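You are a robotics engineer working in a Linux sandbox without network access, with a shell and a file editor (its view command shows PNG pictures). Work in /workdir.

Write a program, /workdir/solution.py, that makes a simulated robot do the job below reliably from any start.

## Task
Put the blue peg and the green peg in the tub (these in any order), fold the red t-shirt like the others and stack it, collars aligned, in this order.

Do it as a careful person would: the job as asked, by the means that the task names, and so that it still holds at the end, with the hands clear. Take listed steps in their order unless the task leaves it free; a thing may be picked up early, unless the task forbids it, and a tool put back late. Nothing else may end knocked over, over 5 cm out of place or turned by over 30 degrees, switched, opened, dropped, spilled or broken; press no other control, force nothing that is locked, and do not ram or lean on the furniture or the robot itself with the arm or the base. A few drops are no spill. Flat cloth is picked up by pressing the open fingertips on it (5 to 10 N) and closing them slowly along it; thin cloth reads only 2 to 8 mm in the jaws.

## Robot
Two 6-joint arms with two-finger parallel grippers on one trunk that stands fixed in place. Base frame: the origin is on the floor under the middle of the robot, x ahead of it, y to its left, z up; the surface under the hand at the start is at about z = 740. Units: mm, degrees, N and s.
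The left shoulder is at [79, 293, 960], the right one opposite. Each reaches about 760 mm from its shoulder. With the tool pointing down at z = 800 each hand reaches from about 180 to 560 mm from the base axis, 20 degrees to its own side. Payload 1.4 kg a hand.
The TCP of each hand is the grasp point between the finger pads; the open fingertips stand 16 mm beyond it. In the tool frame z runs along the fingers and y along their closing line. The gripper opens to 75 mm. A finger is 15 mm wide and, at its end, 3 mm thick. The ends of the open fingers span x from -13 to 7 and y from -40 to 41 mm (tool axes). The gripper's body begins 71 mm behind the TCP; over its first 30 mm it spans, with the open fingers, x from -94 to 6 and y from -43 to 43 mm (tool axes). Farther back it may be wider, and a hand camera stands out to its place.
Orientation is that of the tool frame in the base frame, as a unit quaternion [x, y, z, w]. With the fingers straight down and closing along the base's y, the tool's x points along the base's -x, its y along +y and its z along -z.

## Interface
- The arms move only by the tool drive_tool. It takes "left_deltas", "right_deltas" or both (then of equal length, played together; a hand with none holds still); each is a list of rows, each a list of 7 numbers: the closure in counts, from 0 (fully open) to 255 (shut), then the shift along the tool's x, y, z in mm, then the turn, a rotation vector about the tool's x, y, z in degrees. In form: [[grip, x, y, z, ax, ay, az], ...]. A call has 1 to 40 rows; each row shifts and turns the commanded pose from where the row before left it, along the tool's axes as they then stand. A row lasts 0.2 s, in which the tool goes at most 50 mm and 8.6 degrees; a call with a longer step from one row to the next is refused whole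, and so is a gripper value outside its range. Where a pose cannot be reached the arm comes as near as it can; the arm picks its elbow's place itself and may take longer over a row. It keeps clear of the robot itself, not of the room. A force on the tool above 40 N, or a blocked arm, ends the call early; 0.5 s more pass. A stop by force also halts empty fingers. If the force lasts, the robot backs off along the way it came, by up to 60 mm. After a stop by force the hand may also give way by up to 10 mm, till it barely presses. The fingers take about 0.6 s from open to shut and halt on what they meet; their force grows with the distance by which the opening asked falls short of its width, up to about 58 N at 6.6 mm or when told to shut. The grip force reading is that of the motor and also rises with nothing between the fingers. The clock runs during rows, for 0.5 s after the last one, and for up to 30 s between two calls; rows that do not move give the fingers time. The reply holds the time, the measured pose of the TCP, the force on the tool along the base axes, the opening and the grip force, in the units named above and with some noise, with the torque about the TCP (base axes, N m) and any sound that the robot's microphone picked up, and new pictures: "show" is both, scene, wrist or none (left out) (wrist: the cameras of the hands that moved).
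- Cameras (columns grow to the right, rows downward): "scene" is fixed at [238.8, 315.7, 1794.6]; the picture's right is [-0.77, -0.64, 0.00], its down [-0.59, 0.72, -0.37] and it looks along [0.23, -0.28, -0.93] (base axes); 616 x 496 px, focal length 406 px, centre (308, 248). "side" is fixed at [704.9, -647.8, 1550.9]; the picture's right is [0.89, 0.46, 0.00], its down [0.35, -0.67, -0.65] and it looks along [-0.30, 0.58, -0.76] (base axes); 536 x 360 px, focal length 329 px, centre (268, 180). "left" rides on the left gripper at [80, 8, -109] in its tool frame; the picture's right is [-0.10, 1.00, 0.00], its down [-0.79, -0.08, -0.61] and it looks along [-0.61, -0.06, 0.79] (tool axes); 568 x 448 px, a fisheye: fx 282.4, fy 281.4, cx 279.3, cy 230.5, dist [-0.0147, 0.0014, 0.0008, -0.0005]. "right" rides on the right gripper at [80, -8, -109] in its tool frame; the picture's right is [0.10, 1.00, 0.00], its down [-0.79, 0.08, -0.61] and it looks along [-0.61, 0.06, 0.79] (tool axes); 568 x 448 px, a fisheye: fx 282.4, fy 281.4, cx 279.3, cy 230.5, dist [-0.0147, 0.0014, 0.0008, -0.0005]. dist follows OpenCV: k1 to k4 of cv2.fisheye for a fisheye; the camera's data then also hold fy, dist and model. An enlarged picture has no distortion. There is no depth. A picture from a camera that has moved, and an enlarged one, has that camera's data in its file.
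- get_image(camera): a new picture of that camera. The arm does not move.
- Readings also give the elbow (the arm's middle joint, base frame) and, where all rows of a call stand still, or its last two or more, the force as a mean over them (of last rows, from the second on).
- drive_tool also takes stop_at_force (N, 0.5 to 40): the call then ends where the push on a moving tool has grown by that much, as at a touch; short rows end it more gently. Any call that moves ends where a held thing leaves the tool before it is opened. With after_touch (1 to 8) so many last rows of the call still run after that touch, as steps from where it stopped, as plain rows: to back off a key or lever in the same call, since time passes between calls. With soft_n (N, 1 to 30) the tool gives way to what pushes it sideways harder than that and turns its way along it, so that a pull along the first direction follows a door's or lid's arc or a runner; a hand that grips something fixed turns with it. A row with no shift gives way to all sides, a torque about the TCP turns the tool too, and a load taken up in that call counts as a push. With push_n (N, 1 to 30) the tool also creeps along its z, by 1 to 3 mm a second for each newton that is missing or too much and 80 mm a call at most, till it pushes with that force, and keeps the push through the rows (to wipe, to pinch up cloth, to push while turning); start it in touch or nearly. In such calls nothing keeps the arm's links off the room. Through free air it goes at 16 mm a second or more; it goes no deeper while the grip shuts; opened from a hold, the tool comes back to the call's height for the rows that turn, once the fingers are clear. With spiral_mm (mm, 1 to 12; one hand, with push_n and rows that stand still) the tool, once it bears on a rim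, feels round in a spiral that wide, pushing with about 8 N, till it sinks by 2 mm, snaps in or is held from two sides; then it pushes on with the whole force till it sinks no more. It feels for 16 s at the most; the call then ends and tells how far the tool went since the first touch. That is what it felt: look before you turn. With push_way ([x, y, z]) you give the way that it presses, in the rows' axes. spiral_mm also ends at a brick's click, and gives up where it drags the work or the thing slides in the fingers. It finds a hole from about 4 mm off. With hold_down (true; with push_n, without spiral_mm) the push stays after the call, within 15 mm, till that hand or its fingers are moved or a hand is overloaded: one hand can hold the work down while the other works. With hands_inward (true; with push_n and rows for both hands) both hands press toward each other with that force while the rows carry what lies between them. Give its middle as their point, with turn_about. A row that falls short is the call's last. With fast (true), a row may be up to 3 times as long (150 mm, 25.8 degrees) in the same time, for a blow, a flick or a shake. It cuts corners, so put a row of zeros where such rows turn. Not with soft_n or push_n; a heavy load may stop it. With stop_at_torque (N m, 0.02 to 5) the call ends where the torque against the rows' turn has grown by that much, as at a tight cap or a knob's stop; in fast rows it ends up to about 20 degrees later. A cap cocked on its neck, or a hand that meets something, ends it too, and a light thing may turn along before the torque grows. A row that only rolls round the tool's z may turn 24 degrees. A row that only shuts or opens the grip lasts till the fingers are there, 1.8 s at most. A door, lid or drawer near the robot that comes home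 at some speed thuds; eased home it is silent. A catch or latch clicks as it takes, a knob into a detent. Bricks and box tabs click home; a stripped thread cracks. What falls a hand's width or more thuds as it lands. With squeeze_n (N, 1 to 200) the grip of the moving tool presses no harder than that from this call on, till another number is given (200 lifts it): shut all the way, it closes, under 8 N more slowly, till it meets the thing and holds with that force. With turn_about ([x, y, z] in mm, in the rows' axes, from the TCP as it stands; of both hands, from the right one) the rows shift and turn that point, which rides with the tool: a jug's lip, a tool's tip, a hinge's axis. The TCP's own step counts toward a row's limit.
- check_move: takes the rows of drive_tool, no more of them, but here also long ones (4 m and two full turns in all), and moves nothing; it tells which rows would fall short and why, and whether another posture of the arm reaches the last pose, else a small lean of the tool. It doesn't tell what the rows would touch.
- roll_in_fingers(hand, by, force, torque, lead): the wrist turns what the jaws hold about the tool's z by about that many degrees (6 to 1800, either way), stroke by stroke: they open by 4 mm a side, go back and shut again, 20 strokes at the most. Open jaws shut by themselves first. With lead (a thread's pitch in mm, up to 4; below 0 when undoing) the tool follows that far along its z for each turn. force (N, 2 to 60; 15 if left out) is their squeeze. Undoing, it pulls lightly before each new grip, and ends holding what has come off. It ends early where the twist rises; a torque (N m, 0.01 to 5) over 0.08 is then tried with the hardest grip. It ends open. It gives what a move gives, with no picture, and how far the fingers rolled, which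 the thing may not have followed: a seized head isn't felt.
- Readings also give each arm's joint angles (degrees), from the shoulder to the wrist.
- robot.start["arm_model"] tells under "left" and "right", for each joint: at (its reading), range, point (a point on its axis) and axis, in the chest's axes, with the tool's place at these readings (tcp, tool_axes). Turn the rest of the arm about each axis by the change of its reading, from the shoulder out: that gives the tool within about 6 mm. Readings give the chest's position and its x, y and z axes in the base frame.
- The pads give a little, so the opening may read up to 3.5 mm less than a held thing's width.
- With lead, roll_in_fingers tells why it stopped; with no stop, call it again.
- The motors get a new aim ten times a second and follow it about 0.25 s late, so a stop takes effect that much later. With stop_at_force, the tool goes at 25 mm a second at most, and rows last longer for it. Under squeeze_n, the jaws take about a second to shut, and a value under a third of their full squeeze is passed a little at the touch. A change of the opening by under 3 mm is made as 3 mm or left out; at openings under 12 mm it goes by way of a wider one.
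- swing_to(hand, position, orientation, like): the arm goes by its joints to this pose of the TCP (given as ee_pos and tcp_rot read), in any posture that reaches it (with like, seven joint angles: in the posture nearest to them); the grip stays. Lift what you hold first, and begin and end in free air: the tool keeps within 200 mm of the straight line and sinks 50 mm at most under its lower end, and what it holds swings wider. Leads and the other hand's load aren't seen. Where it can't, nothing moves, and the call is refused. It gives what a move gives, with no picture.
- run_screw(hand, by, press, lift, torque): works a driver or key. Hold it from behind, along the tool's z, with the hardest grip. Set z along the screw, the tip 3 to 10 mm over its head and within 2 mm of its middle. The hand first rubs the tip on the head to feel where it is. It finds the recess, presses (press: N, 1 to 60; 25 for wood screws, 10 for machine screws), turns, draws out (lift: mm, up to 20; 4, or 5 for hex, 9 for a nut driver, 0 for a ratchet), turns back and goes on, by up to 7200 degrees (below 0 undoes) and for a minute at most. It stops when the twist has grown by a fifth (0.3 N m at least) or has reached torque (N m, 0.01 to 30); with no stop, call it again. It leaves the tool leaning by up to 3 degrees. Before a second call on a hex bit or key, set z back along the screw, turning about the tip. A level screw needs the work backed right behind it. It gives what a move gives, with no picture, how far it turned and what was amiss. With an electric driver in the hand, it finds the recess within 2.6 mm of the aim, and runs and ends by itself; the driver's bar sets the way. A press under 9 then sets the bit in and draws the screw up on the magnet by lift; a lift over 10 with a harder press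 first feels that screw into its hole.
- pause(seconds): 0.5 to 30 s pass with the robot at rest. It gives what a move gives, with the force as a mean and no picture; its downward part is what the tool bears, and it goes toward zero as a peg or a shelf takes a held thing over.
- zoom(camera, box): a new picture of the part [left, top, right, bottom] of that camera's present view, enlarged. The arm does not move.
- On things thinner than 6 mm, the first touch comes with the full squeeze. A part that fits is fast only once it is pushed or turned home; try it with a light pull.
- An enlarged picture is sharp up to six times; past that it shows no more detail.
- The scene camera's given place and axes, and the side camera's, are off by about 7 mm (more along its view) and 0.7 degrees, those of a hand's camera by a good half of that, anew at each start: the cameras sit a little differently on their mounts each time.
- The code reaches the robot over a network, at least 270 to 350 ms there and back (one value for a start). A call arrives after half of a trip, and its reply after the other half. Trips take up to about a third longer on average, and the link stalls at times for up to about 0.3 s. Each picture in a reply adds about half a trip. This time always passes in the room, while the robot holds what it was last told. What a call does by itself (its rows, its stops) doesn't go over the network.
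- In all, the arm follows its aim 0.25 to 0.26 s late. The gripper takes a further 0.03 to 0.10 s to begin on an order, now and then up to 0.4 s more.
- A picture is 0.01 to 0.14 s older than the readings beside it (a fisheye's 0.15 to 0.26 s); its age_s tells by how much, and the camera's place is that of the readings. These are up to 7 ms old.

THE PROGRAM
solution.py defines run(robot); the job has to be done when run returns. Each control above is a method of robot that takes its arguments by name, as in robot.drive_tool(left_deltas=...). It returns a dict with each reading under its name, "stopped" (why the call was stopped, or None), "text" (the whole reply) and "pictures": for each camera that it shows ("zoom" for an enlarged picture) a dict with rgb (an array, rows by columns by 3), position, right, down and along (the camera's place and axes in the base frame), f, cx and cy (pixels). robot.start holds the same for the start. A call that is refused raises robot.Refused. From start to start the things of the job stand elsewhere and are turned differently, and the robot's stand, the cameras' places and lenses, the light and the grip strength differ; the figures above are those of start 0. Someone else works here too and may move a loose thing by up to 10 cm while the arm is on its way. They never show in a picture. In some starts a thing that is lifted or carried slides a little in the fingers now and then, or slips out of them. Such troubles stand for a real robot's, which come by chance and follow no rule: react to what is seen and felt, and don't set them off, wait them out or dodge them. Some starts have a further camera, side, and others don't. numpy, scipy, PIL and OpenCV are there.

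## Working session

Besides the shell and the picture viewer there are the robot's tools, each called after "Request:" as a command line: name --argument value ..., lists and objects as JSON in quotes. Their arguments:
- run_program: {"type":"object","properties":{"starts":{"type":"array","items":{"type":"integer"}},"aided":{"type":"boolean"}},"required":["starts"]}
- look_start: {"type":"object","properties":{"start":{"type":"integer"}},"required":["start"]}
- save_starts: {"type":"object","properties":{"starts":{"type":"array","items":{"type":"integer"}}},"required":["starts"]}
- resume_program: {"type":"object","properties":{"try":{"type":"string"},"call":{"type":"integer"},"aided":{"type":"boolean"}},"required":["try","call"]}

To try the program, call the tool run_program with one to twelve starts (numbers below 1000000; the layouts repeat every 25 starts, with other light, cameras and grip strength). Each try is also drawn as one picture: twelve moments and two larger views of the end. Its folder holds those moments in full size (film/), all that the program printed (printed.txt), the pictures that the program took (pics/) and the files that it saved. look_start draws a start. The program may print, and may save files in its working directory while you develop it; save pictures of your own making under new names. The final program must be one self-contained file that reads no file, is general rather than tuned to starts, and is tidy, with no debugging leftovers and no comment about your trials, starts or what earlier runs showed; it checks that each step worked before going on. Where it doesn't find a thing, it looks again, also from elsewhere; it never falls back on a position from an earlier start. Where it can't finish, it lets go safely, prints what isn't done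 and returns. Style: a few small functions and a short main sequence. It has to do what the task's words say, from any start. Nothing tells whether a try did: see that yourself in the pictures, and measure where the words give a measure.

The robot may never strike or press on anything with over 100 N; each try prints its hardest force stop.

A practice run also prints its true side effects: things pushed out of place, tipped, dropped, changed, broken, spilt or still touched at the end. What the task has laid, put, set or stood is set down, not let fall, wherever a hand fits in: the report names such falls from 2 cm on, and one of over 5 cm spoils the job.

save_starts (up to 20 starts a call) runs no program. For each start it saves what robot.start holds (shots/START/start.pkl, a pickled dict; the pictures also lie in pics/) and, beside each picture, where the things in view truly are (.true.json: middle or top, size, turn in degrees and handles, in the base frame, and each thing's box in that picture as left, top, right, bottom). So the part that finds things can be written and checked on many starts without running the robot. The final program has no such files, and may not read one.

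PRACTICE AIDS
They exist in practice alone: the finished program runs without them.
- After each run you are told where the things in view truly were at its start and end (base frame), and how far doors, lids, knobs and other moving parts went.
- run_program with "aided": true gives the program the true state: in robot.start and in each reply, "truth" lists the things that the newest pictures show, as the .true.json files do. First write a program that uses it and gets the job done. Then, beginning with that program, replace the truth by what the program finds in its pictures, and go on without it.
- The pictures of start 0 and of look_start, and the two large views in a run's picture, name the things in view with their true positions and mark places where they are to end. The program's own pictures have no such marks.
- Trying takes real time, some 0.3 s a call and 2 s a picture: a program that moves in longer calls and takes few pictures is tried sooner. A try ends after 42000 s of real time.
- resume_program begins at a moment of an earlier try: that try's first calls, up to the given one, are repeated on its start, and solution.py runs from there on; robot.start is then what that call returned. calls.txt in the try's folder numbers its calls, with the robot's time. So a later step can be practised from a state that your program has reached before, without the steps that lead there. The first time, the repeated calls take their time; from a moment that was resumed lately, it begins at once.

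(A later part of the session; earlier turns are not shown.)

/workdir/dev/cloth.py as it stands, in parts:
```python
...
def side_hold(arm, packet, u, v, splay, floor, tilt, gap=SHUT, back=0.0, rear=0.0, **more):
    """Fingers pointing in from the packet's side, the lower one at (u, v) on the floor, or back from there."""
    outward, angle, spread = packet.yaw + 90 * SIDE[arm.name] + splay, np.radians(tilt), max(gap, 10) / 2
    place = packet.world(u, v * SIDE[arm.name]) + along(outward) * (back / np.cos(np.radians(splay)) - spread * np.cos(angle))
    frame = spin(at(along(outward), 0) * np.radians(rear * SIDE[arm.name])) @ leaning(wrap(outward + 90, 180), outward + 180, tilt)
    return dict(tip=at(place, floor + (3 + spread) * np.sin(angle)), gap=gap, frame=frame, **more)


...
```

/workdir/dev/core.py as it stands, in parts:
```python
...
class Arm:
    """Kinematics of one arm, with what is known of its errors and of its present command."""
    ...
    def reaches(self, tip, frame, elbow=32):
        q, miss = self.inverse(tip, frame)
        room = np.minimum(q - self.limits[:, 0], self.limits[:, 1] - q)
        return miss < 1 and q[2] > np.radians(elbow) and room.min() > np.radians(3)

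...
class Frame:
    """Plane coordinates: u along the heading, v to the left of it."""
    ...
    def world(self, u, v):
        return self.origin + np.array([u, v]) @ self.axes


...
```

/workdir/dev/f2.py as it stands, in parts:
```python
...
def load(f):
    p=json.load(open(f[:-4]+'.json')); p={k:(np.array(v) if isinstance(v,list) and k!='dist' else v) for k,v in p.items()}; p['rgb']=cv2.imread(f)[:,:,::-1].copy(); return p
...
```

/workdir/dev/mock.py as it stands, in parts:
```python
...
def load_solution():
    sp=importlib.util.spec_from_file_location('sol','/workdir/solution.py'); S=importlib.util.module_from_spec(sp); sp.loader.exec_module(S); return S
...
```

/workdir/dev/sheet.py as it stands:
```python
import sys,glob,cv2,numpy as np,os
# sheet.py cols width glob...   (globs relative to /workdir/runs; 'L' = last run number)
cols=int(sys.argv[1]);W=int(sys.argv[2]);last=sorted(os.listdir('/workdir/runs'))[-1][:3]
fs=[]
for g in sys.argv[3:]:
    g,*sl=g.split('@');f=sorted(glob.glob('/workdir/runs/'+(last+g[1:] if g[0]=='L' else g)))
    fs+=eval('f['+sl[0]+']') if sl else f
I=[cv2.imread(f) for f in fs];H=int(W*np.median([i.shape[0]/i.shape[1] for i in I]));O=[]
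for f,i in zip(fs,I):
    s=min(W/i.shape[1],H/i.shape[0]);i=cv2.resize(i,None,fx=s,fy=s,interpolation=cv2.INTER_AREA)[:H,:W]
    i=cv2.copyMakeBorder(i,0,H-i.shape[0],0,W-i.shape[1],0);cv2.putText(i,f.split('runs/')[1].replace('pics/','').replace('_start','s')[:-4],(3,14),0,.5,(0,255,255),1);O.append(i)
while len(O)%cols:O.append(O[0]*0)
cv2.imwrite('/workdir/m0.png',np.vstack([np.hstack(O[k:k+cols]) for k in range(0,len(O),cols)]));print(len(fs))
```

```bash
cd /workdir/dev; for r in 023 024 025; do echo "#### $r"; for d in $(ls -d ../runs/${r}_* | sort -t t -k3 -n); do echo "== ${d#*start} $(head -1 $d/log.txt | cut -c9- | tr -d "' {}")"; grep -E "shoulders |depth |hem seen|PACKET|TRUTH packet|RESULT" $d/log.txt | grep -v grip_sh | sed 's/^\[[ 0-9]*\]//' | cut -c1-100 | tr '\n' '|'; echo; done; done
```

```text
#### 023
== 125 
 shoulders [ 21.6  77.7  20.2 -70.5]| depth 34| hem seen 202 212 (-86, 55)| TRUTH packet top 42.0 mid (0 0 16) neck (112 -6 2) hem (51 -27 18) (82 -18 15) slv (17 30 19) (18 8| PACKET [410.8  12.9] -2.1 [225.  188.6] fill 0.9 sides 94 -94| RESULT [  4.1 -10.8] [2.9 1.6] 0.5|
== 126 sag:6,rear:15,spread:3
 shoulders [ 13.4  74.   14.3 -68.2]| depth 34| hem seen 216 213 (-82, 108)| TRUTH packet top 38.0 mid (0 0 13) neck (116 0 2) hem (80 39 9) (82 -26 8) slv (46 -24 10) (5 -38 1| PACKET [411.6 -28.3] 4.1 [232.7 205.7] fill 0.88 sides 102 -100| RESULT [-24.5 -13.5] [-3.9 18.8] 6.1|
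== 127 g:60,rear:20,sbite:46
 shoulders [ 14.7  70.1  13.7 -73.4]| depth 34| hem seen 210 206 (-94, -36)| TRUTH packet top 41.0 mid (0 0 14) neck (110 24 5) hem (76 33 9) (89 -19 13) slv (17 50 23) (-53 87| PACKET [419.7 -12.6] 10.9 [228.2 200.4] fill 0.87 sides 96 -99| RESULT [-5.2 -9.9] [-0.3 12.7] 6.3|
== 128 g:80,slack:0
 shoulders [ 21.   78.   19.6 -75.7]| depth 34| hem seen 206 210 (-82, 86)| TRUTH packet top 39.0 mid (0 0 15) neck (112 -4 2) hem (72 13 15) (77 -12 16) slv (23 -95 6) (39 64| PACKET [408.6 -21.5] 0.2 [227.6 192.8] fill 0.87 sides 93 -87| RESULT [1.6 1.8] [3.2 6.6] -1.2|
== 129 sag:6,low:45,spread:3,sbite:46
 shoulders [ 21.2  77.9  15.2 -71.7]| depth 41.478690896258854| hem seen 204 208 (-75, 73)| TRUTH packet top 37.0 mid (0 0 15) neck (110 10 2) hem (80 22 19) (55 17 10) slv (60 -62 11) (7 112| PACKET [387.3 107.3] 6.3 [229.7 207.9] fill 0.79 sides 80 -98| RESULT [-20.6  -8. ] [-10.   -3.6] -0.6|
== 130 g:60,sag:4,rear:10,slack:0
 shoulders [ 27.9  81.6  21.4 -69.9]| depth 34| hem seen 214 207 (-82, 70)| TRUTH packet top 40.0 mid (0 0 14) neck (120 14 3) hem (75 13 19) (50 15 9) slv (26 46 24) (43 78 5| PACKET [404.2  93.7] 3.6 [239.3 178. ] fill 0.91 sides 85 -88| RESULT [-25.8  -4.2] [-6.1 -1.7] 1.4|
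== 131 rear:15,sweep:160
 shoulders [ 27.5  77.1  18.6 -70.9]| depth 34| hem seen 218 212 (-84, 80)| TRUTH packet top 52.0 mid (0 0 15) neck (100 -10 2) hem (72 6 9) (58 -6 9) slv (29 49 31) (43 72 10| PACKET [420.   23.6] -2.7 [228.5 187. ] fill 0.87 sides 92 -92| RESULT [-3.7  0.8] [-3.2 20.2] 6.5|
== 132 sag:4,spread:3,slack:0
 shoulders [ 19.9  74.7  14.5 -73.9]| depth 34| hem seen 211 215 (-50, 85)| TRUTH packet top 37.0 mid (0 0 13) neck (115 16 2) hem (68 23 17) (77 -43 9) slv (32 29 14) (18 99 | PACKET [409.6  44.5] 6.7 [233.8 207.3] fill 0.88 sides 98 -101| RESULT [-8.6 -1.1] [ 3.3 18.4] -1.8|
== 133 sbite:46
 shoulders [ 17.2  71.9  14.3 -70.9]| depth 34| hem seen 0 213 (-134, -74)| TRUTH packet top 42.0 mid (0 0 15) neck (120 3 2) hem (79 9 5) (78 -8 14) slv (30 -13 7) (-2 22 10)| PACKET [398.8   0.8] 2.6 [229.8 182.5] fill 0.92 sides 90 -91| RESULT [9.8 5.5] [8.5 4.9] 1.2|
== 135 g:60,sag:6,rear:15,H:210
 shoulders [ 23.3  79.9  18.4 -72. ]| depth 34| hem seen 211 210 (-77, 72)| TRUTH packet top 42.0 mid (0 0 14) neck (105 11 2) hem (82 18 14) (62 17 8) slv (8 21 35) (40 65 10| PACKET [409.6   0.1] 6.5 [223.5 182.9] fill 0.89 sides 87 -88| RESULT [ 1.2 -0.5] [-0.5 11.9] 1.6|
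== 136 g:80,sag:6,spread:9
 shoulders [ 20.7  74.7  18.7 -75.1]| depth 34| hem seen 198 212 (-97, 81)| TRUTH packet top 35.0 mid (0 0 13) neck (117 0 2) hem (79 18 13) (75 -33 10) slv (26 15 21) (47 68 | PACKET [405.3  19.7] -0.0 [235.7 197.5] fill 0.91 sides 97 -98| RESULT [-4.9 -6. ] [ 0.7 12.6] 1.5|
== 137 
 shoulders [ 17.5  75.4  16.4 -72.4]| depth 34| hem seen 211 207 (-68, 119)| TRUTH packet top 36.0 mid (0 0 14) neck (110 -10 8) hem (106 36 12) (87 -25 13) slv (19 -93 19) (27| PACKET [390.  -51.2] -3.3 [224.5 202.3] fill 0.91 sides 99 -98| RESULT [ 20.4 -10.4] [5.9 5.6] -0.3|
#### 024
== 150 bias:25
 shoulders [ 14.9  67.9  21.1 -78.3]| depth 39| hem seen [206.4  17.7] -7 (-88, 65)| TRUTH packet top 45.0 mid (0 0 15) neck (121 2 2) hem (75 28 10) (56 13 8) slv (55 2 14) (-19 17 9)| PACKET [411.7  12.2] 3.3 [229.2 193.3] fill 0.9 sides 90 -95| RESULT [ 7.1 -2.6] [2.2 7.7] -2.0|
== 151 sag:1
 shoulders [ 18.2  70.8  16.9 -73. ]| depth 39| hem seen [206.9   8.4] -9 (-65, 57)| TRUTH packet top 42.0 mid (0 0 17) neck (112 -15 3) hem (77 17 16) (52 6 17) slv (52 -39 16) (21 6 | PACKET [390.5 -25.3] 1.7 [223.4 193.9] fill 0.85 sides 94 -89| RESULT [-13.9  -3.4] [5.  9.7] 4.6|
== 152 narrow:18,sag:1
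 shoulders [ 23.5  83.1  11.7 -63.9]| depth 39| hem seen [212.4 -20.6] 0 (-90, 17)| TRUTH packet top 40.0 mid (0 0 13) neck (114 17 2) hem (57 19 8) (82 -24 9) slv (-15 30 23) (52 55 | PACKET [414.7 -15.6] 6.1 [231.7 196. ] fill 0.89 sides 97 -96| RESULT [ -6.2 -15.5] [-4.5 -2.4] 1.1|
== 153 bias:25
 shoulders [ 18.8  72.1  21.4 -78.1]| depth 39| hem seen [202.3  -4.4] -7 (-72, 92)| TRUTH packet top 40.0 mid (0 0 14) neck (109 5 2) hem (55 -5 11) (75 -22 10) slv (68 -51 9) (54 0 1| PACKET [417.7   0.4] 4.4 [237.5 188.7] fill 0.89 sides 90 -93| RESULT [-1.6  3. ] [ 7.7 15.4] -0.6|
== 154 bias:25,sag:1
 shoulders [ 21.   72.7  20.4 -78.5]| depth 52| hem seen [189.4   9.4] 5 (-87, 60)| TRUTH packet top 62.0 mid (0 0 16) neck (31 6 36) hem (65 12 14) (53 20 7) slv (42 39 20) (42 88 10| PACKET [382.3  78.3] 5.3 [203.9 186. ] fill 0.88 sides 86 -92| RESULT [ 7.5 -7. ] [-3.3 -2.7] -4.2|
== 155 narrow:18
 shoulders [ 20.  75.  15. -70.]| depth 46.25741199723939| hem seen [201.   16.6] -3 (-84, 73)| TRUTH packet top 60.0 mid (0 0 16) neck (35 0 40) hem (80 35 13) (46 8 14) slv (12 26 23) (41 -1 8)| PACKET [373.4  96.6] 2.0 [191.4 188.2] fill 0.91 sides 90 -92| RESULT [25.4  4.2] [ 7.9 10.3] 0.5|
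== 156 
 shoulders [ 33.7  84.8  23.2 -77.3]| depth 39| hem seen [194.5   1.5] -2 (-94, 73)| TRUTH packet top 62.0 mid (0 0 16) neck (31 -6 32) hem (65 5 10) (65 -11 9) slv (20 26 24) (77 49 1| PACKET [387.2  18.7] -7.3 [192.9 203.2] fill 0.88 sides 100 -96| RESULT [18.9  2.5] [ 7.4 27.3] 9.4|
== 157 bias:25,spread:12
 shoulders [ 24.7  79.2  16.6 -70.6]| depth 39| hem seen [208.   -7.1] -9 (-85, 84)| TRUTH packet top 42.0 mid (0 0 14) neck (121 9 2) hem (55 17 8) (60 -7 9) slv (22 36 27) (41 65 9) | PACKET [416.7  50.7] 1.5 [240.6 193.7] fill 0.87 sides 94 -96| RESULT [-1.4 -9.9] [4.6 8.8] 1.2|
== 158 sag:1,spread:12
 shoulders [ 26.9  79.3  21.3 -75.5]| depth 39| hem seen [200.9  10.4] -1 (-94, 66)| TRUTH packet top 63.0 mid (0 0 17) neck (35 -14 37) hem (67 7 10) (69 -21 14) slv (20 -19 18) (37 6| PACKET [396.9  -2.7] -2.4 [191.5 204.1] fill 0.89 sides 99 -96| RESULT [31.3  0.7] [12.4 19.1] -2.2|
== 159 narrow:18,spread:12
 shoulders [ 25.5  80.1  22.5 -73.1]| depth 39| hem seen [201.7   2.9] -4 (-87, 64)| TRUTH packet top 40.0 mid (0 0 15) neck (105 15 4) hem (80 0 15) (81 -1 9) slv (66 -22 14) (25 78 4| PACKET [387.7   2.2] 3.4 [220.5 197.4] fill 0.88 sides 92 -90| RESULT [-5.7  0.1] [-12.5  12.4] 3.2|
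== 160 bias:25,sag:1
 shoulders [ 24.8  77.6  18.6 -74.7]| depth 39| hem seen [203.9   7.3] 0 (-70, 81)| TRUTH packet top 47.0 mid (0 0 16) neck (111 11 2) hem (68 17 9) (59 8 8) slv (53 -56 9) (54 35 15)| PACKET [420.2  20.4] 2.1 [236.  178.5] fill 0.86 sides 85 -81| RESULT [ 1.3 -3.8] [-0.6 -5.4] -2.7|
== 162 spread:12
 shoulders [ 19.5  75.7  24.7 -77.7]| depth 39| hem seen [206.5   9.2] -5 (-80, 114)| TRUTH packet top 32.0 mid (0 0 12) neck (119 -1 2) hem (80 37 11) (63 -28 8) slv (75 -46 10) (30 38| PACKET [400.9 -52.1] 2.2 [240.  206.2] fill 0.88 sides 100 -101| RESULT [ 9.7 -5.6] [16.1 20.6] 7.6|
#### 025
== 175 
 shoulders [ 25.1  79.   25.8 -62. ]| depth 32 14| shoulders [ 40.   79.   51.9 -58.9]| depth 39 14| hem seen [183.5 -11.7] 8 (-88, 44)| TRUTH packet top 67.0 mid (0 0 17) neck (11 5 35) hem (82 29 13) (79 0 8) slv (29 62 18) (53 84 2) | PACKET [405.5  -3. ] 6.0 [202.1 188.7] fill 0.85 sides 79 -93| RESULT [6.1 1.7] [-16.9  -0.2] 6.0|
== 176 cwipe:20
 shoulders [ 15.8  71.1  20.1 -77.6]| depth 38 14| hem seen [208.7  14. ] -2 (-84, 98)| TRUTH packet top 33.0 mid (0 0 12) neck (119 8 2) hem (76 36 11) (68 -16 8) slv (68 -49 10) (14 -34| PACKET [410.5 -16.7] 5.4 [235.6 199.1] fill 0.9 sides 98 -98| RESULT [-21.8   3.1] [ 0.7 10.5] 0.8|
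== 177 
 shoulders [ 18.3  71.4  15.1 -70. ]| depth 39 14| hem seen [205.   -7.7] -6 (-78, 115)| TRUTH packet top 40.0 mid (0 0 12) neck (115 32 2) hem (68 35 9) (91 -26 9) slv (37 48 16) (-35 31 | PACKET [397.    1.7] 18.9 [238.  211.4] fill 0.88 sides 104 -105| RESULT [ -5.3 -14.2] [ 2.8 12.8] 0.2|
== 178 flip:-20
 shoulders [ 15.1  70.   18.2 -77.2]| depth 39 14| hem seen [205.9  -1.9] -1 (-86, 92)| TRUTH packet top 46.0 mid (0 0 14) neck (108 4 5) hem (79 26 9) (75 -16 8) slv (65 -33 9) (38 67 9)| PACKET [416.7 -25.5] 3.5 [228.7 192. ] fill 0.87 sides 95 -93| RESULT [0.9 4.1] [ 0.1 15.5] -2.9|
== 179 
 shoulders [ 22.4  78.5  16.1 -73.1]| depth 37 6| hem seen [210.6  -1.5] -9 (-90, 70)| TRUTH packet top 36.0 mid (0 0 14) neck (120 8 2) hem (61 9 16) (60 -2 12) slv (30 51 21) (52 77 13| PACKET [392.8  90.3] 4.9 [241.6 192.5] fill 0.88 sides 91 -91| RESULT [ -7.9 -10.7] [-5.7  3.9] -3.6|
== 180 flip:-20
 shoulders [ 21.6  77.3  17.7 -74.5]| depth 36 8| hem seen [210.2  10.8] -2 (-1, 65)| TRUTH packet top 40.0 mid (0 0 15) neck (112 6 2) hem (74 9 11) (52 20 8) slv (48 -106 3) (24 94 1)| PACKET [388.7 102.7] 5.7 [230.7 214.1] fill 0.79 sides 91 -84| RESULT [-10.6   4.1] [7.4 7.1] -1.7|
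== 181 
 shoulders [ 26.7  78.4  20.8 -72.9]| depth 32 14| hem seen [209.7   6.3] 2 (-90, 74)| TRUTH packet top 36.0 mid (0 0 13) neck (118 0 2) hem (63 0 9) (56 -15 8) slv (39 50 23) (49 77 10)| PACKET [420.6  20.1] 2.0 [240.7 187.1] fill 0.89 sides 92 -93| RESULT [-8.5  3.4] [-12.9  14.2] 7.4|
== 182 cwipe:20
 shoulders [ 18.7  71.6  15.7 -73.6]| depth 39 14| hem seen [206.9  -4.2] -9 (-96, 82)| TRUTH packet top 55.0 mid (0 0 16) neck (75 6 29) hem (77 23 16) (82 -21 13) slv (35 30 13) (10 34 | PACKET [382.6  31.1] 7.6 [203.2 192.8] fill 0.9 sides 94 -94| RESULT [ 2.8 -7.7] [0.3 8.7] -1.7|
== 183 
 shoulders [ 21.8  78.4  17.4 -72.7]| depth 36 14| hem seen [203.3  -2.6] -3 (-84, 73)| TRUTH packet top 58.0 mid (0 0 16) neck (34 -2 35) hem (64 7 18) (57 -1 13) slv (21 19 20) (50 82 1| PACKET [391.4 -11.4] -1.1 [206.1 190.8] fill 0.88 sides 90 -94| RESULT [13.4  0.4] [11.6  6.2] -2.1|
== 184 line:66,flip:-25
 shoulders [ 30.   79.   21.4 -70. ]| depth 40 14| hem seen [196.2  -1.1] -7 (-102, 61)| TRUTH packet top 60.0 mid (0 0 16) neck (22 -3 32) hem (81 6 16) (76 -5 15) slv (25 43 22) (52 86 9| PACKET [375.5  -5.3] -0.5 [196.  189.9] fill 0.9 sides 87 -93| RESULT [-30.8  -3. ] [-14.  15.] -10.1|
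== 185 line:66,cwipe:25
 shoulders [ 23.4  78.   17.6 -71.2]| depth 45 14| hem seen [199.1   3.1] -4 (-73, 74)| TRUTH packet top 40.0 mid (0 0 14) neck (109 7 2) hem (72 -1 14) (62 9 8) slv (32 36 23) (35 70 10)| PACKET [405.1  11.3] 6.7 [222.9 193.4] fill 0.91 sides 96 -95| RESULT [  7.3 -10. ] [4.3 6.2] 1.0|
== 187 
 shoulders [ 29.4  79.   23.1 -70. ]| depth 32 14| hem seen [206.7 -10.1] 5 (-82, 95)| TRUTH packet top 36.0 mid (0 0 14) neck (109 -5 2) hem (77 24 8) (84 -30 13) slv (29 -96 19) (46 61| PACKET [398.6 -68.9] -2.5 [224.  201.7] fill 0.9 sides 99 -94| RESULT [ 6.8 -4.4] [ 3.3 17. ] -1.3|
```

```bash
cd /workdir/dev; for r in 023 025; do echo "#### $r"; for d in $(ls -d ../runs/${r}_* | sort -t t -k3 -n); do echo -n "${d#*start} "; grep -E "LOOK" $d/log.txt | sed -n 4p | sed 's/^\[[ 0-9]*\]//' | cut -c1-130; done; done; grep -E "SHIRT|LOOK|TRUTH strip" ../runs/025_start175/log.txt | cut -c1-170
```

```text
#### 023
125  LOOK [231.7  14.6] -1.6 [92 89 84 82 80 77 59 62] [84 86 85 85 84 82 77 75]
126  LOOK [225.2 -45.4] 1.7 [ 84  95  97  99 102 103 105 104] [82 84 82 82 86 84 82 80]
127  LOOK [233.6 -52.8] 11.0 [82 86 81 78 80 80 85 86] [86 91 96 98 98 99 97 96]
128  LOOK [233.6 -32.4] 4.0 [92 93 92 92 90 87 82 79] [90 85 81 80 80 80 78 77]
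129  LOOK [209.1  78.2] 5.1 [92 86 82 81 81 77 70 69] [84 89 91 91 86 77 65 61]
130  LOOK [204.8  83.7] 3.6 [94 89 81 76 80 85 90 91] [83 83 88 88 82 71 60 55]
131  LOOK [225.7  18.2] 1.0 [91 86 80 77 83 87 91 91] [83 89 90 90 87 82 74 68]
132  LOOK [220.5  33.6] 4.9 [89 85 83 81 83 82 84 84] [ 86  92  96  98 100 101 103 101]
133  LOOK [223.3 -10. ] 3.4 [85 85 80 79 77 73 72 70] [81 87 89 88 86 85 80 78]
135  LOOK [232.  -21.7] 6.3 [94 89 83 82 83 82 81 81] [85 87 87 84 80 76 66 64]
136  LOOK [228.7  26.4] 1.0 [89 86 82 82 83 84 87 87] [87 92 94 94 93 92 87 86]
137  LOOK [214.7 -77.8] -0.5 [86 96 97 98 98 98 96 97] [87 85 82 81 81 81 82 81]
#### 025
175  LOOK [230.2   3.7] -0.1 [ 90 102  87  77  65  63  63  63] [70 74 76 81 82 78 68 66]
176  LOOK [221.3 -43.1] 1.9 [ 83  88  89  93  95  95 100 101] [90 91 87 85 85 85 80 77]
177  LOOK [223.5 -44.4] 10.6 [82 88 87 84 85 85 84 86] [ 82  85  91  94  96 100 101 100]
178  LOOK [233.6 -33.5] 3.0 [81 87 85 86 85 81 82 80] [91 90 88 88 90 90 91 92]
179  LOOK [205.2  81.4] 4.5 [93 89 84 81 81 82 80 79] [86 90 92 95 92 87 78 76]
180  LOOK [206.9  82.8] 4.0 [92 88 83 84 84 85 83 83] [87 89 88 84 79 72 61 57]
181  LOOK [224.2  12.6] 0.9 [92 91 83 81 84 86 87 87] [86 88 88 87 84 78 73 68]
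182  LOOK [220.5  32.1] 4.8 [80 88 85 82 83 83 82 82] [85 91 94 96 96 97 93 92]
183  LOOK [217.5 -14.4] 3.5 [93 89 82 81 81 81 79 78] [84 90 92 93 92 88 80 76]
184  LOOK [219.5   4.5] 1.0 [91 94 85 79 80 84 84 84] [78 83 87 89 85 83 78 76]
185  LOOK [229.9 -16.5] 6.0 [92 91 85 85 87 85 81 79] [84 90 91 91 87 81 69 64]
187  LOOK [215.4 -77.3] 1.7 [94 99 90 84 80 78 78 81] [107 199 227 175 119 104 100  97]
[  627] SHIRT [218.   13.8] -0.8 450 166 [111.1 260.4] [199.9 205.3]
[  878] LOOK [224.4  11.6] -2.8 [134 254 231 166 166 166 166 165] [103 180 231 176  97  77  70  67]
[ 1211] LOOK [225.    9.4] -2.4 [132 254 231 167 166 166 165 164] [92 85 77 79 80 76 69 68]
[ 1489] LOOK [231.5  11.7] -1.7 [ 89 179 240 199 111  81  66  66] [81 81 80 83 81 76 64 62]
[ 1804] LOOK [230.2   3.7] -0.1 [ 90 102  87  77  65  63  63  63] [70 74 76 81 82 78 68 66]
[ 1805] TRUTH strip top 31.0 mid (0 0 8) neck (-189 16 2) hem (213 36 17) (207 8 9) slv (-104 71 13) (-132 -54 29) 
[ 2299] LOOK [230.1   5.6] -0.5 [73 99 89 79 69 64 64 63] [47 72 78 82 82 79 69 66]
```

```bash
cd /workdir/dev; python3 sheet.py 6 1800 '025_*/final.png' '024_*/final.png'
```

```text
24
```

View /workdir/m0.png

```text
read_image /workdir/m0.png failed: ret.returncode=1, ret.stderr=b'convert: the picture is 10800x7200 pixels; each side may be at most 4096\n'
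```

```bash
cd /workdir/dev; python3 sheet.py 6 300 '025_*/final.png' '024_*/final.png'
```

```text
24
```

View /workdir/m0.png

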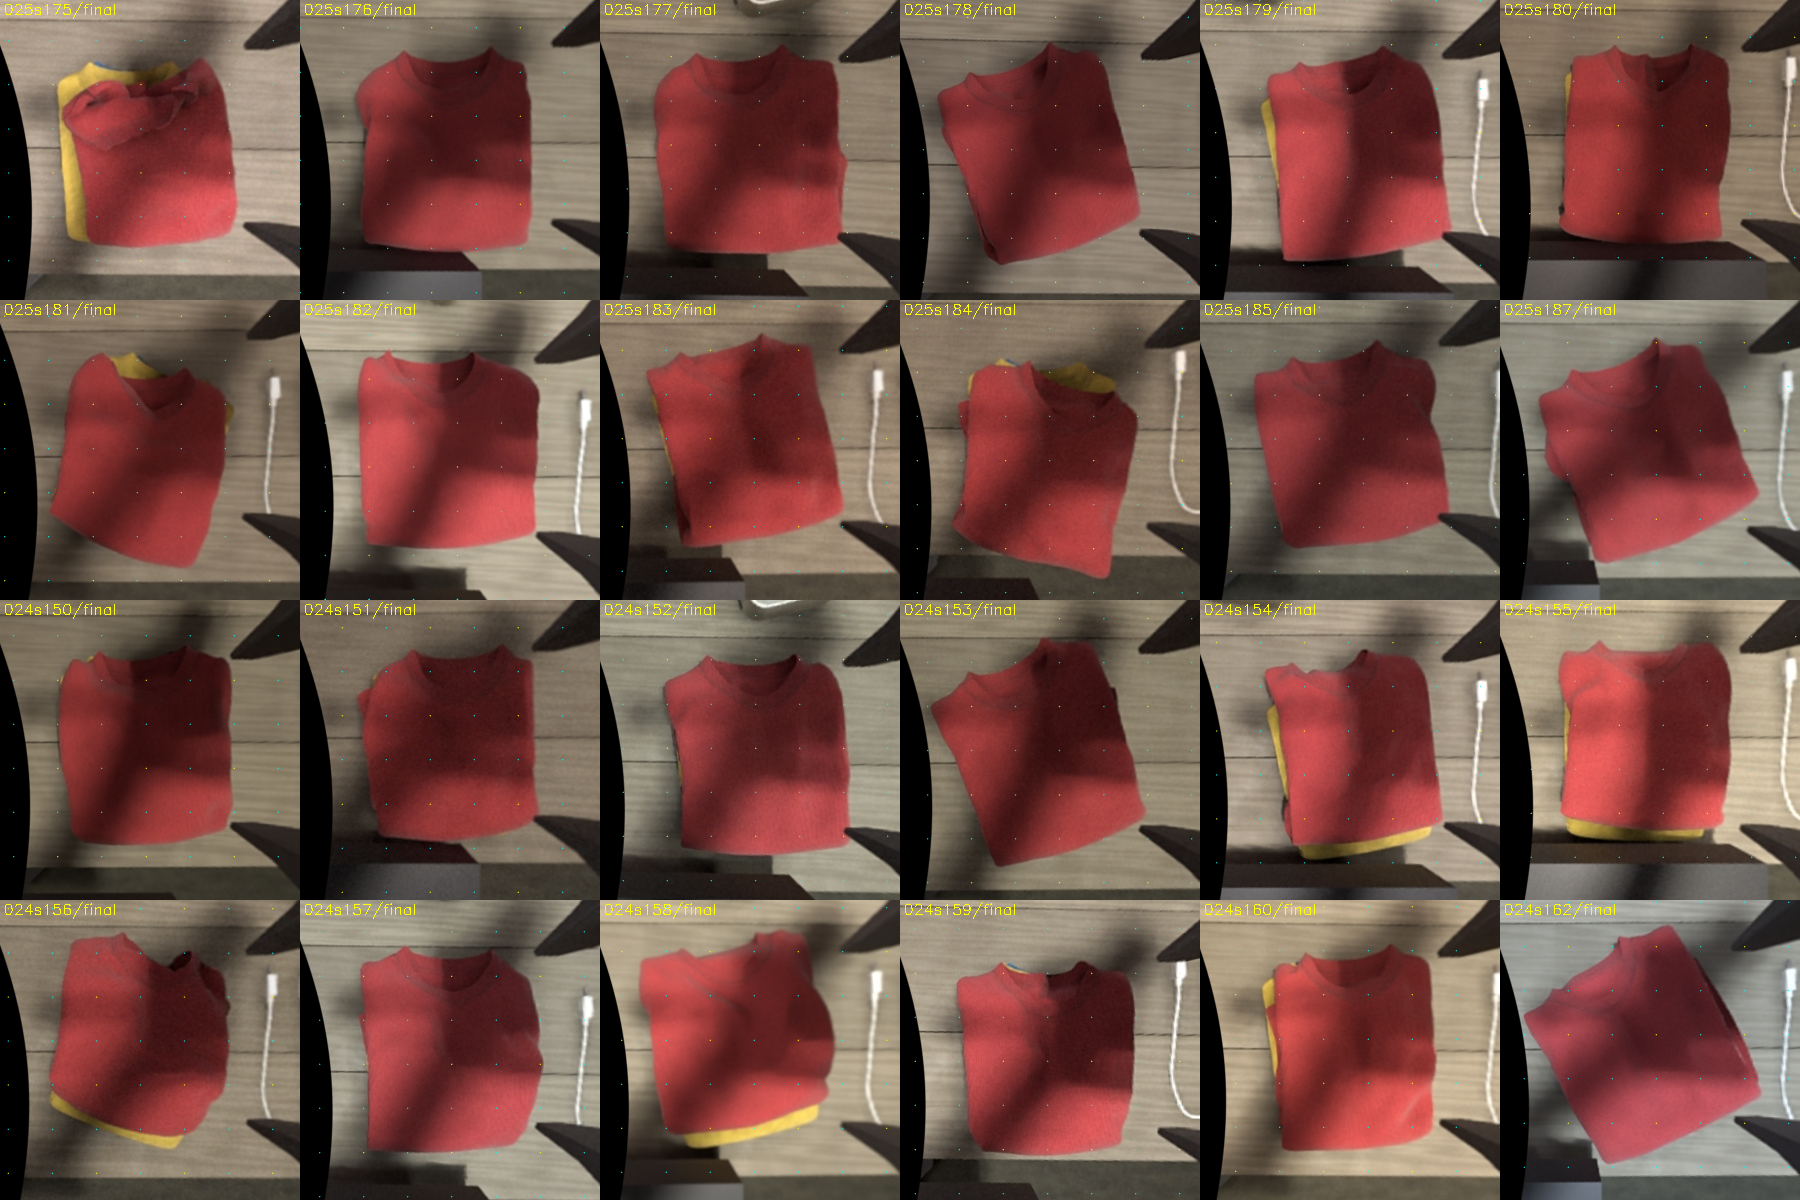

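```bash
cd /workdir/dev; cat mock.py; for d in $(ls -d ../runs/025_* | sort -t t -k3 -n); do echo -n "${d#*start} "; grep -E "PLAN|PILE hand" $d/log.txt | tail -4 | sed 's/^\[[ 0-9]*\]//' | cut -c1-48 | tr '\n' '|';  grep "TRUTH final" $d/log.txt | tail -1 | cut -c21-75; done
```

```text
import sys,os,pickle,json,importlib.util,traceback,copy
import numpy as np,cv2
from scipy.spatial.transform import Rotation
def load_solution():
    sp=importlib.util.spec_from_file_location('sol','/workdir/solution.py'); S=importlib.util.module_from_spec(sp); sp.loader.exec_module(S); return S
FLAT=np.array([(0,55),(22,125),(35,165),(111,256),(199,200),(185,164),(443,163)],float)
def side_poly(stage):
    return [FLAT,np.array([(0,55),(22,125),(100,196),(160,232),(220,170),(280,105),(340,88),(443,80)]),np.array([(0,55),(22,96),(160,90),(443,79)])][stage]
YEL=np.array([(100,0),(112,50),(92,92),(-110,85)],float); YEL=np.r_[YEL,YEL[:0:-1]*[1,-1]]
class Mock:
    class Refused(Exception): pass
    def __init__(s,S,n,shirt=None,pile=None):
        s.S=S; s.start=pickle.load(open(f'/workdir/shots/{n}/start.pkl','rb')); s.arms={k:S.Arm(k,s.start) for k in S.SIDE}
        s.cmd={k:a.reading for k,a in s.arms.items()}; s.w=dict(left=75.,right=75.); s.t=0; s.shirt=shirt; s.pile=pile; s.stage={1:0,-1:0}; s.poly=None; s.warn=set(); s.cache={}
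        s.mount={}
        for k,a in s.arms.items():
            p=s.start['pictures'][k]; t,R=a.reading; s.mount[k]=(R.T@(p['position']-t),{x:R.T@np.array(p[x]) for x in('right','down','along')})
    def polygon(s):
        if s.poly is not None: return s.poly
        return s.shirt.origin+np.r_[[[12,0]],side_poly(s.stage[1]),side_poly(s.stage[-1])[::-1]*[1,-1]]@s.shirt.axes
    def render(s,p):
        S=s.S; im=np.zeros(p['rgb'].shape,np.uint8); im[:]=(140,128,112)
        for poly,z,c in ((s.pile.origin+YEL@s.pile.axes,774,(220,190,60)),(s.polygon(),getattr(s,'z',744),(170,55,60))):
            d=np.concatenate([np.linspace(a,b,30) for a,b in zip(poly,np.roll(poly,-1,0))]); cv2.fillPoly(im,[np.clip(S.project(p,np.c_[d,np.full(len(d),z)]),-5000,5000).round().astype(np.int32)],c)
        return dict(p,rgb=im)
    def reply(s,show=None,hands=()):
        r=dict(stopped=None,text='',time_s=s.t,pictures={})
        for k,a in s.arms.items():
            t,R=a.chain(a.q)[:2]; j=np.zeros(7); j[s.S.JOINTS]=np.degrees(a.q)
            r.update({k+'_joint angles':j,k+'_grip_width':s.w[k],k+'_ee_pos':t,k+'_tcp_rot':Rotation.from_matrix(R).as_quat(),k+'_wrist_force':[0,0,0]})
            if show and k in hands: r['pictures'][k]=s.render(dict(s.start['pictures'][k],position=t+R@s.mount[k][0],**{x:R@v for x,v in s.mount[k][1].items()}))
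        return r
    def goto(s,k,t,R,seed):
        a=s.arms[k]; s.cmd[k]=(t,R); a.q,miss=a.inverse(t+R@s.S.FINGERTIP,R,a.q if seed else None); tip=t+R@s.S.FINGERTIP; cam=tip+R@[80,0,-125]
        who=[f.name for f in traceback.extract_stack() if f.filename.endswith('solution.py') and f.name not in('play','move','_logged','together','peek','swing')][-2:]
        if miss>2: s.warn.add(f'{k} miss {who}')
        if abs(cam[1])<450 and cam[0]<184 and cam[2]<885: s.warn.add(f'{k} camera {who}')
        if abs(tip[1])<450 and tip[2]<850 and tip[0]<170+60*abs(R[0,1])**.5: s.warn.add(f'{k} tip {who}')
    def drive_tool(s,left_deltas=None,right_deltas=None,show=None,**o):
        hands=[]
        for k,rows in (('left',left_deltas),('right',right_deltas)):
            if not rows: continue
            hands.append(k); assert len(rows)<=40
            for g,*d in rows:
                assert np.linalg.norm(d[:3])<=50 and np.linalg.norm(d[3:])<=8.6 and 0<=g<=255
                t,R=s.cmd[k]; s.goto(k,t+R@d[:3],R@s.S.spin(np.radians(d[3:])),True); s.w[k]=max(7,75*(1-g/255))
        s.t+=0.8+0.2*len(left_deltas or right_deltas); return s.reply(show,hands)
    def pause(s,seconds): return s.reply()
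    def swing_to(s,hand,position,orientation):
        s.goto(hand,np.array(position),Rotation.from_quat(orientation).as_matrix(),False); s.t+=2; return s.reply()
    def zoom(s,camera,box):
        p=s.start['pictures']['scene']; k=616/max(box[2]-box[0],box[3]-box[1])
        return dict(pictures=dict(zoom=s.render(dict(p,f=p['f']*k,cx=(p['cx']-box[0])*k,cy=(p['cy']-box[1])*k,rgb=np.zeros((int((box[3]-box[1])*k),int((box[2]-box[0])*k),3))))))
def trial(n,shirt,pile):
    S=load_solution(); S.FRICTION_LAG*=0; S.LAG_PER_REACH*=0; S.STEADY_SAG*=0; S.STIFFNESS*=1e6
    m=Mock(S,n,S.Frame(shirt[:2],shirt[2]),S.Frame(pile[:2],pile[2])); log=[]
    S.say=lambda *a: log.append(' '.join(map(str,a))); S.truth=S.say_picture=S.dump=S.side_view=lambda *a,**k:None
    if hasattr(S,'_move'): S.Rig.move=S._move
    def after(name,fn):
        f=getattr(S,name)
        def g(*a,**k): r=f(*a,**k); fn(*a); return r
        setattr(S,name,g)
    def hem(rig,sh,side,*a): m.stage[side]=1; m.shirt.origin[0]+=6
    def slv(rig,sh,side,*a): m.stage[side]=2
    after('fold_hem',hem); after('fold_sleeve',slv)
    td=S.Rig.touch_down
    def touch(rig,stage):
        who=[f.name for f in traceback.extract_stack()]
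        if 'slide_into_reach' in who: m.shirt.origin[0]=S.COLLAR_X+abs(m.shirt.yaw)-np.clip(abs(m.shirt.world(445,0)[1])-55,0,45)/3
        if 'fold_collar' in who: m.poly=m.shirt.origin+np.array([(50,90),(262,85),(262,-85),(50,-90)])@m.shirt.axes
        return td(rig,stage)
    S.Rig.touch_down=touch
    def col(*a): m.poly=m.shirt.world(170,0)+YEL@m.shirt.axes*1.03; m.z=754
    def stk(*a): m.poly=m.pile.origin+YEL@m.pile.axes*1.03; m.z=794
    after('fold_collar',col); after('stack',stk)
    rig=S.Rig(m); S.P.update(S.VARIANTS.get(n,{}) if isinstance(getattr(S,'VARIANTS',0),dict) else {})
    try: S.fold_and_stack(rig)
    except Exception: log.append('FAILED '+traceback.format_exc()[-500:])
    return log,m.warn
PILES=[(339,-402,4),(276,-421,-1),(298,-392,3),(355,-392,20),(289,-352,10),(272,-333,-2),(347,-464,-20),(319,-392,0),(291,-449,12),(311,-453,-2),(342,-431,6),(327,-391,11),(290,-488,23)]
if __name__=='__main__':
    import re; os.chdir('/tmp')
    for n in map(int,sys.argv[2:] or range(13)):
        T={t['name']:t for t in json.load(open(f'/workdir/shots/{n}/pics/000_scene.true.json'))['things']}['red t-shirt']
        nk=np.array(T['neck'][:2]); h=np.array(T['own_corners'])[:2,:2].mean(0); yaw=np.degrees(np.arctan2(*(h-nk)[::-1]))
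        sh=eval(os.environ['SH']) if 'SH' in os.environ else (nk[0]-12,nk[1],yaw)
        log,warn=trial(n,sh,eval(os.environ['PI']) if 'PI' in os.environ else PILES[n]); print('==',n,warn or '')
        for l in log:
            if re.search(sys.argv[1],l): print('  ',l)
175  PILE hand [ 327.9 -408.9] 4.2 [221.3 182. ] 4.0| PLAN 75 0 0 0| PLAN first 0 -25| PLAN over [105.  20.] [15, 52, 50]|top 66.0 mid (-9 -11 15) neck (20 -10 38) hem (68 28 15
176  PILE hand [ 257.4 -421. ] 0.9 [218.9 179.7] 0.8| PLAN 80 0 0 -20| PLAN first -20 -25| PLAN over [100.  65.] [36, 52, 26]|top 36.0 mid (-12 2 12) neck (106 0 1) hem (66 42 10) (
177  PILE hand [ 289.5 -389.4] 3.0 [217.1 179.3] 3.4| PLAN 75 0 0 -10| PLAN first -10 -25| PLAN over [105.  -0.] [15, 52, 38]|top 36.0 mid (-14 1 11) neck (108 5 1) hem (59 23 9) (4
178  PILE hand [ 344.5 -382.6] 20.5 [218.4 179.3] 20| PLAN 75 0 0 -10| PLAN first -10 -25| PLAN over [105.   0.] [2, 36, 35]|top 34.0 mid (-9 1 11) neck (102 -6 1) hem (73 34 7) (6
179  PILE hand [ 269.5 -351.6] 10.4 [219.7 180.1] 10| PLAN 75 0 0 -30| PLAN first -20 -25| PLAN over [105.   5.] [30, 52, 29]|top 32.0 mid (-6 -2 12) neck (117 -13 1) hem (58 0 8) (
180  PILE hand [ 274.7 -330.8] -0.7 [217.7 178.8] -1| PLAN 75 0 8 -15| PLAN first -15 -25| PLAN over [100.   0.] [39, 52, 41]|top 34.0 mid (-8 -4 13) neck (106 -9 1) hem (75 0 14) (
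181  PILE hand [ 349.5 -464.4] -19.0 [217.6 180.8] -| PLAN 75 0 8 30| PLAN first 25 -25| PLAN over [ 80. 105.] [52, 52, 41]|top 42.0 mid (-23 7 14) neck (77 35 1) hem (38 34 9) (2
182  PILE hand [ 313.5 -385.7] 1.8 [218.7 179. ] 2.0| PLAN 75 0 0 0| PLAN first 0 -25| PLAN over [105.   5.] [11, 52, 41]|top 33.0 mid (-6 0 13) neck (107 14 1) hem (75 33 12) (
183  PILE hand [ 289.2 -438.6] 13.9 [217.2 180. ] 14| PLAN 75 0 24 -25| PLAN first -20 -25| PLAN over [91. 25.] [15, 39, 35]|top 34.0 mid (-4 -1 12) neck (117 -4 -2) hem (57 9 6) (
184  PILE hand [ 313.7 -447.2] -0.4 [217.9 180.4] -0| PLAN 75 0 0 5| PLAN first 5 -25| PLAN over [105.  55.] [11, 42, 41]|top 35.0 mid (-30 6 12) neck (72 -26 1) hem (59 24 11) 
185  PILE hand [ 341.  -436.1] 7.6 [218.3 180.7] 7.4| PLAN 75 0 0 0| PLAN first 0 -25| PLAN over [105.  25.] [2, 36, 38]|top 29.0 mid (-7 -2 11) neck (103 1 1) hem (69 17 13) (
187  PILE hand [ 279.1 -486.2] 23.3 [220.4 182.4] 23| PLAN 75 0 80 -40| PLAN first -25 -25| PLAN over [59.  5.] [15, 39, 38]|top 31.0 mid (-8 8 11) neck (102 -5 1) hem (72 68 3) (7
```

```bash
cd /workdir/dev; cat > r1.py <<'E'
import mock,pickle,numpy as np,itertools
S=mock.load_solution(); st=pickle.load(open('/workdir/shots/6/start.pkl','rb')); L=S.Arm('left',st)
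print(np.degrees(L.limits).round())
def ok(key,elbow): return L.reaches(key['tip'],key['frame'],elbow=elbow)
for pile in ((347,-464,-20),(311,-453,-2),(257,-421,1),(300,-485,-22)):
  p=S.Frame(pile[:2],pile[2]); t=S.Frame(p.world(4-115,-6),p.yaw); print(pile)
  for splay in (-20,0,15,30,45):
    row=[]
    for tilt,rear,elbow in ((74,25,24),(74,25,21.5),(86,25,24),(86,25,21.5),(74,0,24)):
        row.append(next((a for a in range(0,250,5) if ok(S.side_hold(L,S.Frame(t.world(105,a),t.yaw),75,58,splay,782+155,tilt,rear=rear),elbow)),-1))
    tg=next((a for a in range(0,250,4) if ok(S.side_hold(L,S.Frame(t.world(0,a),t.yaw),75,58,splay,790,74),24)),-1)
    print('  splay',splay,'over',row,'target',tg)
E
python3 r1.py
```

```text
[[-148.  173.]
 [ -88.  118.]
 [  18.  175.]
 [ -88.   88.]
 [   2.  178.]
 [-118.  118.]]
(347, -464, -20)
  splay -20 over [-1, -1, -1, -1, -1] target -1
  splay 0 over [-1, -1, -1, -1, -1] target 156
  splay 15 over [-1, -1, -1, -1, -1] target 56
  splay 30 over [185, 180, 130, 125, 160] target 0
  splay 45 over [95, 95, 70, 70, 95] target 0
(311, -453, -2)
  splay -20 over [230, 230, 135, 130, 170] target 60
  splay 0 over [75, 75, 50, 45, 65] target 0
  splay 15 over [25, 25, 5, 5, 20] target 0
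  splay 30 over [0, 0, 0, 0, 0] target 0
  splay 45 over [230, 230, -1, -1, 0] target 0
(257, -421, 1)
  splay -20 over [65, 65, 30, 30, 50] target 0
  splay 0 over [0, 0, 0, 0, 0] target 0
  splay 15 over [0, 0, 0, 0, 0] target 0
  splay 30 over [55, 55, 130, 130, 0] target 0
  splay 45 over [-1, -1, -1, -1, 0] target 0
(300, -485, -22)
  splay -20 over [-1, -1, -1, -1, -1] target -1
  splay 0 over [-1, -1, -1, -1, -1] target 140
  splay 15 over [-1, -1, 230, 225, -1] target 52
  splay 30 over [165, 160, 120, 115, 145] target 4
  splay 45 over [90, 90, 65, 65, 90] target 0
```

```bash
cd /workdir/dev; python3 - <<'E'
import json,numpy as np
for n in range(13):
    T={t['name']:t for t in json.load(open(f'/workdir/shots/{n}/pics/000_scene.true.json'))['things']}
    s=''
    for k in ('blue peg','green peg'):
        t=T.get(k)
        if not t: s+=' none'; continue
        c=np.array(t.get('centre') or t.get('top'))[:2]; d=c-[60,300]; h=np.degrees(np.arctan2(d[1],d[0]))
        s+=f" | {c.round()} r={np.linalg.norm(d):.0f} rel={(t['yaw']-h+90)%180-90:.0f}"
    print(n,s)
print(T['blue peg'])
E
grep -E "peg |TROUBLE|take_peg" ../runs/025_start179/log.txt | cut -c9-170 | sed -n 9,36p; ls ../runs/025_start179/pics | grep png | tr '\n' ' ' | cut -c1-900
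```

```text
0  | [430. 394.] r=382 rel=-55 | [560. 404.] r=511 rel=-64
1  | [649. 306.] r=589 rel=-39 | [241. 252.] r=187 rel=-33
2  | [598. 302.] r=538 rel=85 | [237. 354.] r=185 rel=33
3  | [470. 269.] r=411 rel=47 | [444. 348.] r=387 rel=-28
4  | [359. 389.] r=312 rel=-31 | [628. 434.] r=584 rel=71
5  | [537. 463.] r=504 rel=47 | [317. 401.] r=276 rel=84
6  | [425. 323.] r=366 rel=3 | [512. 251.] r=455 rel=23
7  | [377. 379.] r=327 rel=75 | [468. 396.] r=419 rel=18
8  | [493. 428.] r=452 rel=-10 | [461. 305.] r=401 rel=-69
9  | [570. 273.] r=511 rel=20 | [419. 371.] r=366 rel=73
10  | [411. 264.] r=353 rel=-30 | [559. 330.] r=500 rel=-51
11  | [496. 265.] r=437 rel=38 | [516. 401.] r=467 rel=-17
12  | [476. 258.] r=418 rel=65 | [372. 262.] r=314 rel=36
{'name': 'blue peg', 'centre': [476.0, 258.0, 747.0], 'size': [82.0, 23.0, 15.0], 'yaw': -121.0, 'tilt': 0, 'foot_top_z': [740.0, 755.0], 'box': [195, 270, 232, 287]}
 126.3 take_peg l goal [591.3 432.4 820.8] off [ 0.6 -0.8  0.7] rot [0.3 0.  0. ] F [-7.2 -2.7 -0.3] w 51.2 
peg green [625.5 440.8] 85 was [616.8 438.8] 85
 131.9 take_peg l goal [629.1 441.1 741.1] off [2.3 2.8 3.4] rot [ 0.5 -0.3 -0.4] F [-10.3  -3.3   2. ] w 18.5 
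 134.0 take_peg l goal [625.5 440.8 820. ] off [-1.1  0.7 -1. ] rot [-0.4  0.1 -0.5] F [ 2.9  0.9 -2.7] w 0.0 
TROUBLE the peg is not in the jaws
 147.6 take_peg l goal [628.3 450.5 813.6] off [-1.7 -0.1 -1.7] rot [ 0.  -0.1 -0.1] F [-7.2 -2.1  0.9] w 50.7 
peg green [682.1 463.9] 84 was [669.4 461.4] 86
 153.2 take_peg l goal [685.8 462.6 744.2] off [4.5 4.9 8. ] rot [ 1.  -0.6 -0.1] F [-5.1 -1.1  2.1] w 20.5 
 154.8 take_peg l goal [682.1 463.9 820. ] off [ 0.6 -0.3 -1.6] rot [-0.1 -0.  -0.4] F [-1.   1.  -3.4] w 0.0 
TROUBLE the peg is not in the jaws
 168.0 take_peg l goal [643.2 444.4 808.8] off [ 0.9  1.9 -0.1] rot [ 0.1 -0.1  0. ] F [-6.4 -2.1  0.5] w 50.2 
peg green [706.3 456.8] -111 was [691.7 456.4] 72
 173.6 take_peg l goal [709.4 455.2 745.3] off [3.1 2.8 7.2] rot [ 0.7 -0.4  0. ] F [-5.2 -1.2  2.4] w 23.1 
 175.3 take_peg l goal [706.3 456.8 820. ] off [ 1.1 -0.5 -3.8] rot [ 0.2 -0.  -0.2] F [-0.2  0.1 -2.7] w 0.0 
TROUBLE the peg is not in the jaws
 188.5 take_peg l goal [652.9 434.  803.2] off [ 0.2 -0.  -1.6] rot [-0.2 -0.  -0.1] F [-6.7 -1.3  1.8] w 48.9 
TROUBLE the green peg is not where it was seen
 202.9 take_peg l goal [652.5 433.8 803.2] off [-1.6 -0.5 -1.3] rot [-0.   0.2  0.1] F [-6.4 -2.1  0.9] w 50.2 
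TROUBLE the green peg is not where it was seen
 217.8 take_peg l goal [652.5 433.7 803.2] off [ 0.3  0.1 -1.5] rot [-0.1 -0.   0.1] F [-6.6 -2.9  1.4] w 50.4 
TROUBLE the green peg is not where it was seen
 232.4 take_peg l goal [652.7 433.9 803.2] off [-2.2 -1.2 -2.5] rot [-0.1  0.1  0.2] F [-6.1 -2.   0.9] w 48.9 
TROUBLE the green peg is not where it was seen
PEGFAIL the green peg is not in the tub
000_left.png 000_right.png 000_scene.png 000_side.png 003_zoom.png 006_left.png 007_left.png 008_left.png 010_left.png 011_left.png 013_left.png 017_right.png 018_right.png 020_right.png 021_right.png 023_right.png 024_right.png 027_scene.png 028_zoom.png 029_zoom.png 031_left.png 044_zoom.png 045_zoom.png 048_right.png 054_right.png 060_right.png 062_zoom.png 063_zoom.png 066_left.png 075_zoom.png 076_zoom.png 079_left.png 087_zoom.png 088_zoom.png 091_left.png 099_zoom.png 100_zoom.png 103_left.png 108_zoom.png 110_zoom.png 112_left.png 118_zoom.png 119_zoom.png 121_left.png 127_zoom.png 128_zoom.png 130_left.png 136_zoom.png 138_right.png 141_zoom.png 142_zoom.png 152_zoom.png 154_left.png 163_zoom.png 165_right.png 173_zoom.png 175_left.png 183_zoom.png 185_left.png 193_zoom.png 194_scene.png 198_left.png 198_right.png 203_zoom.png 209_zoom.png 212_right.png 214_zoom.png 215_scene.pn
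```

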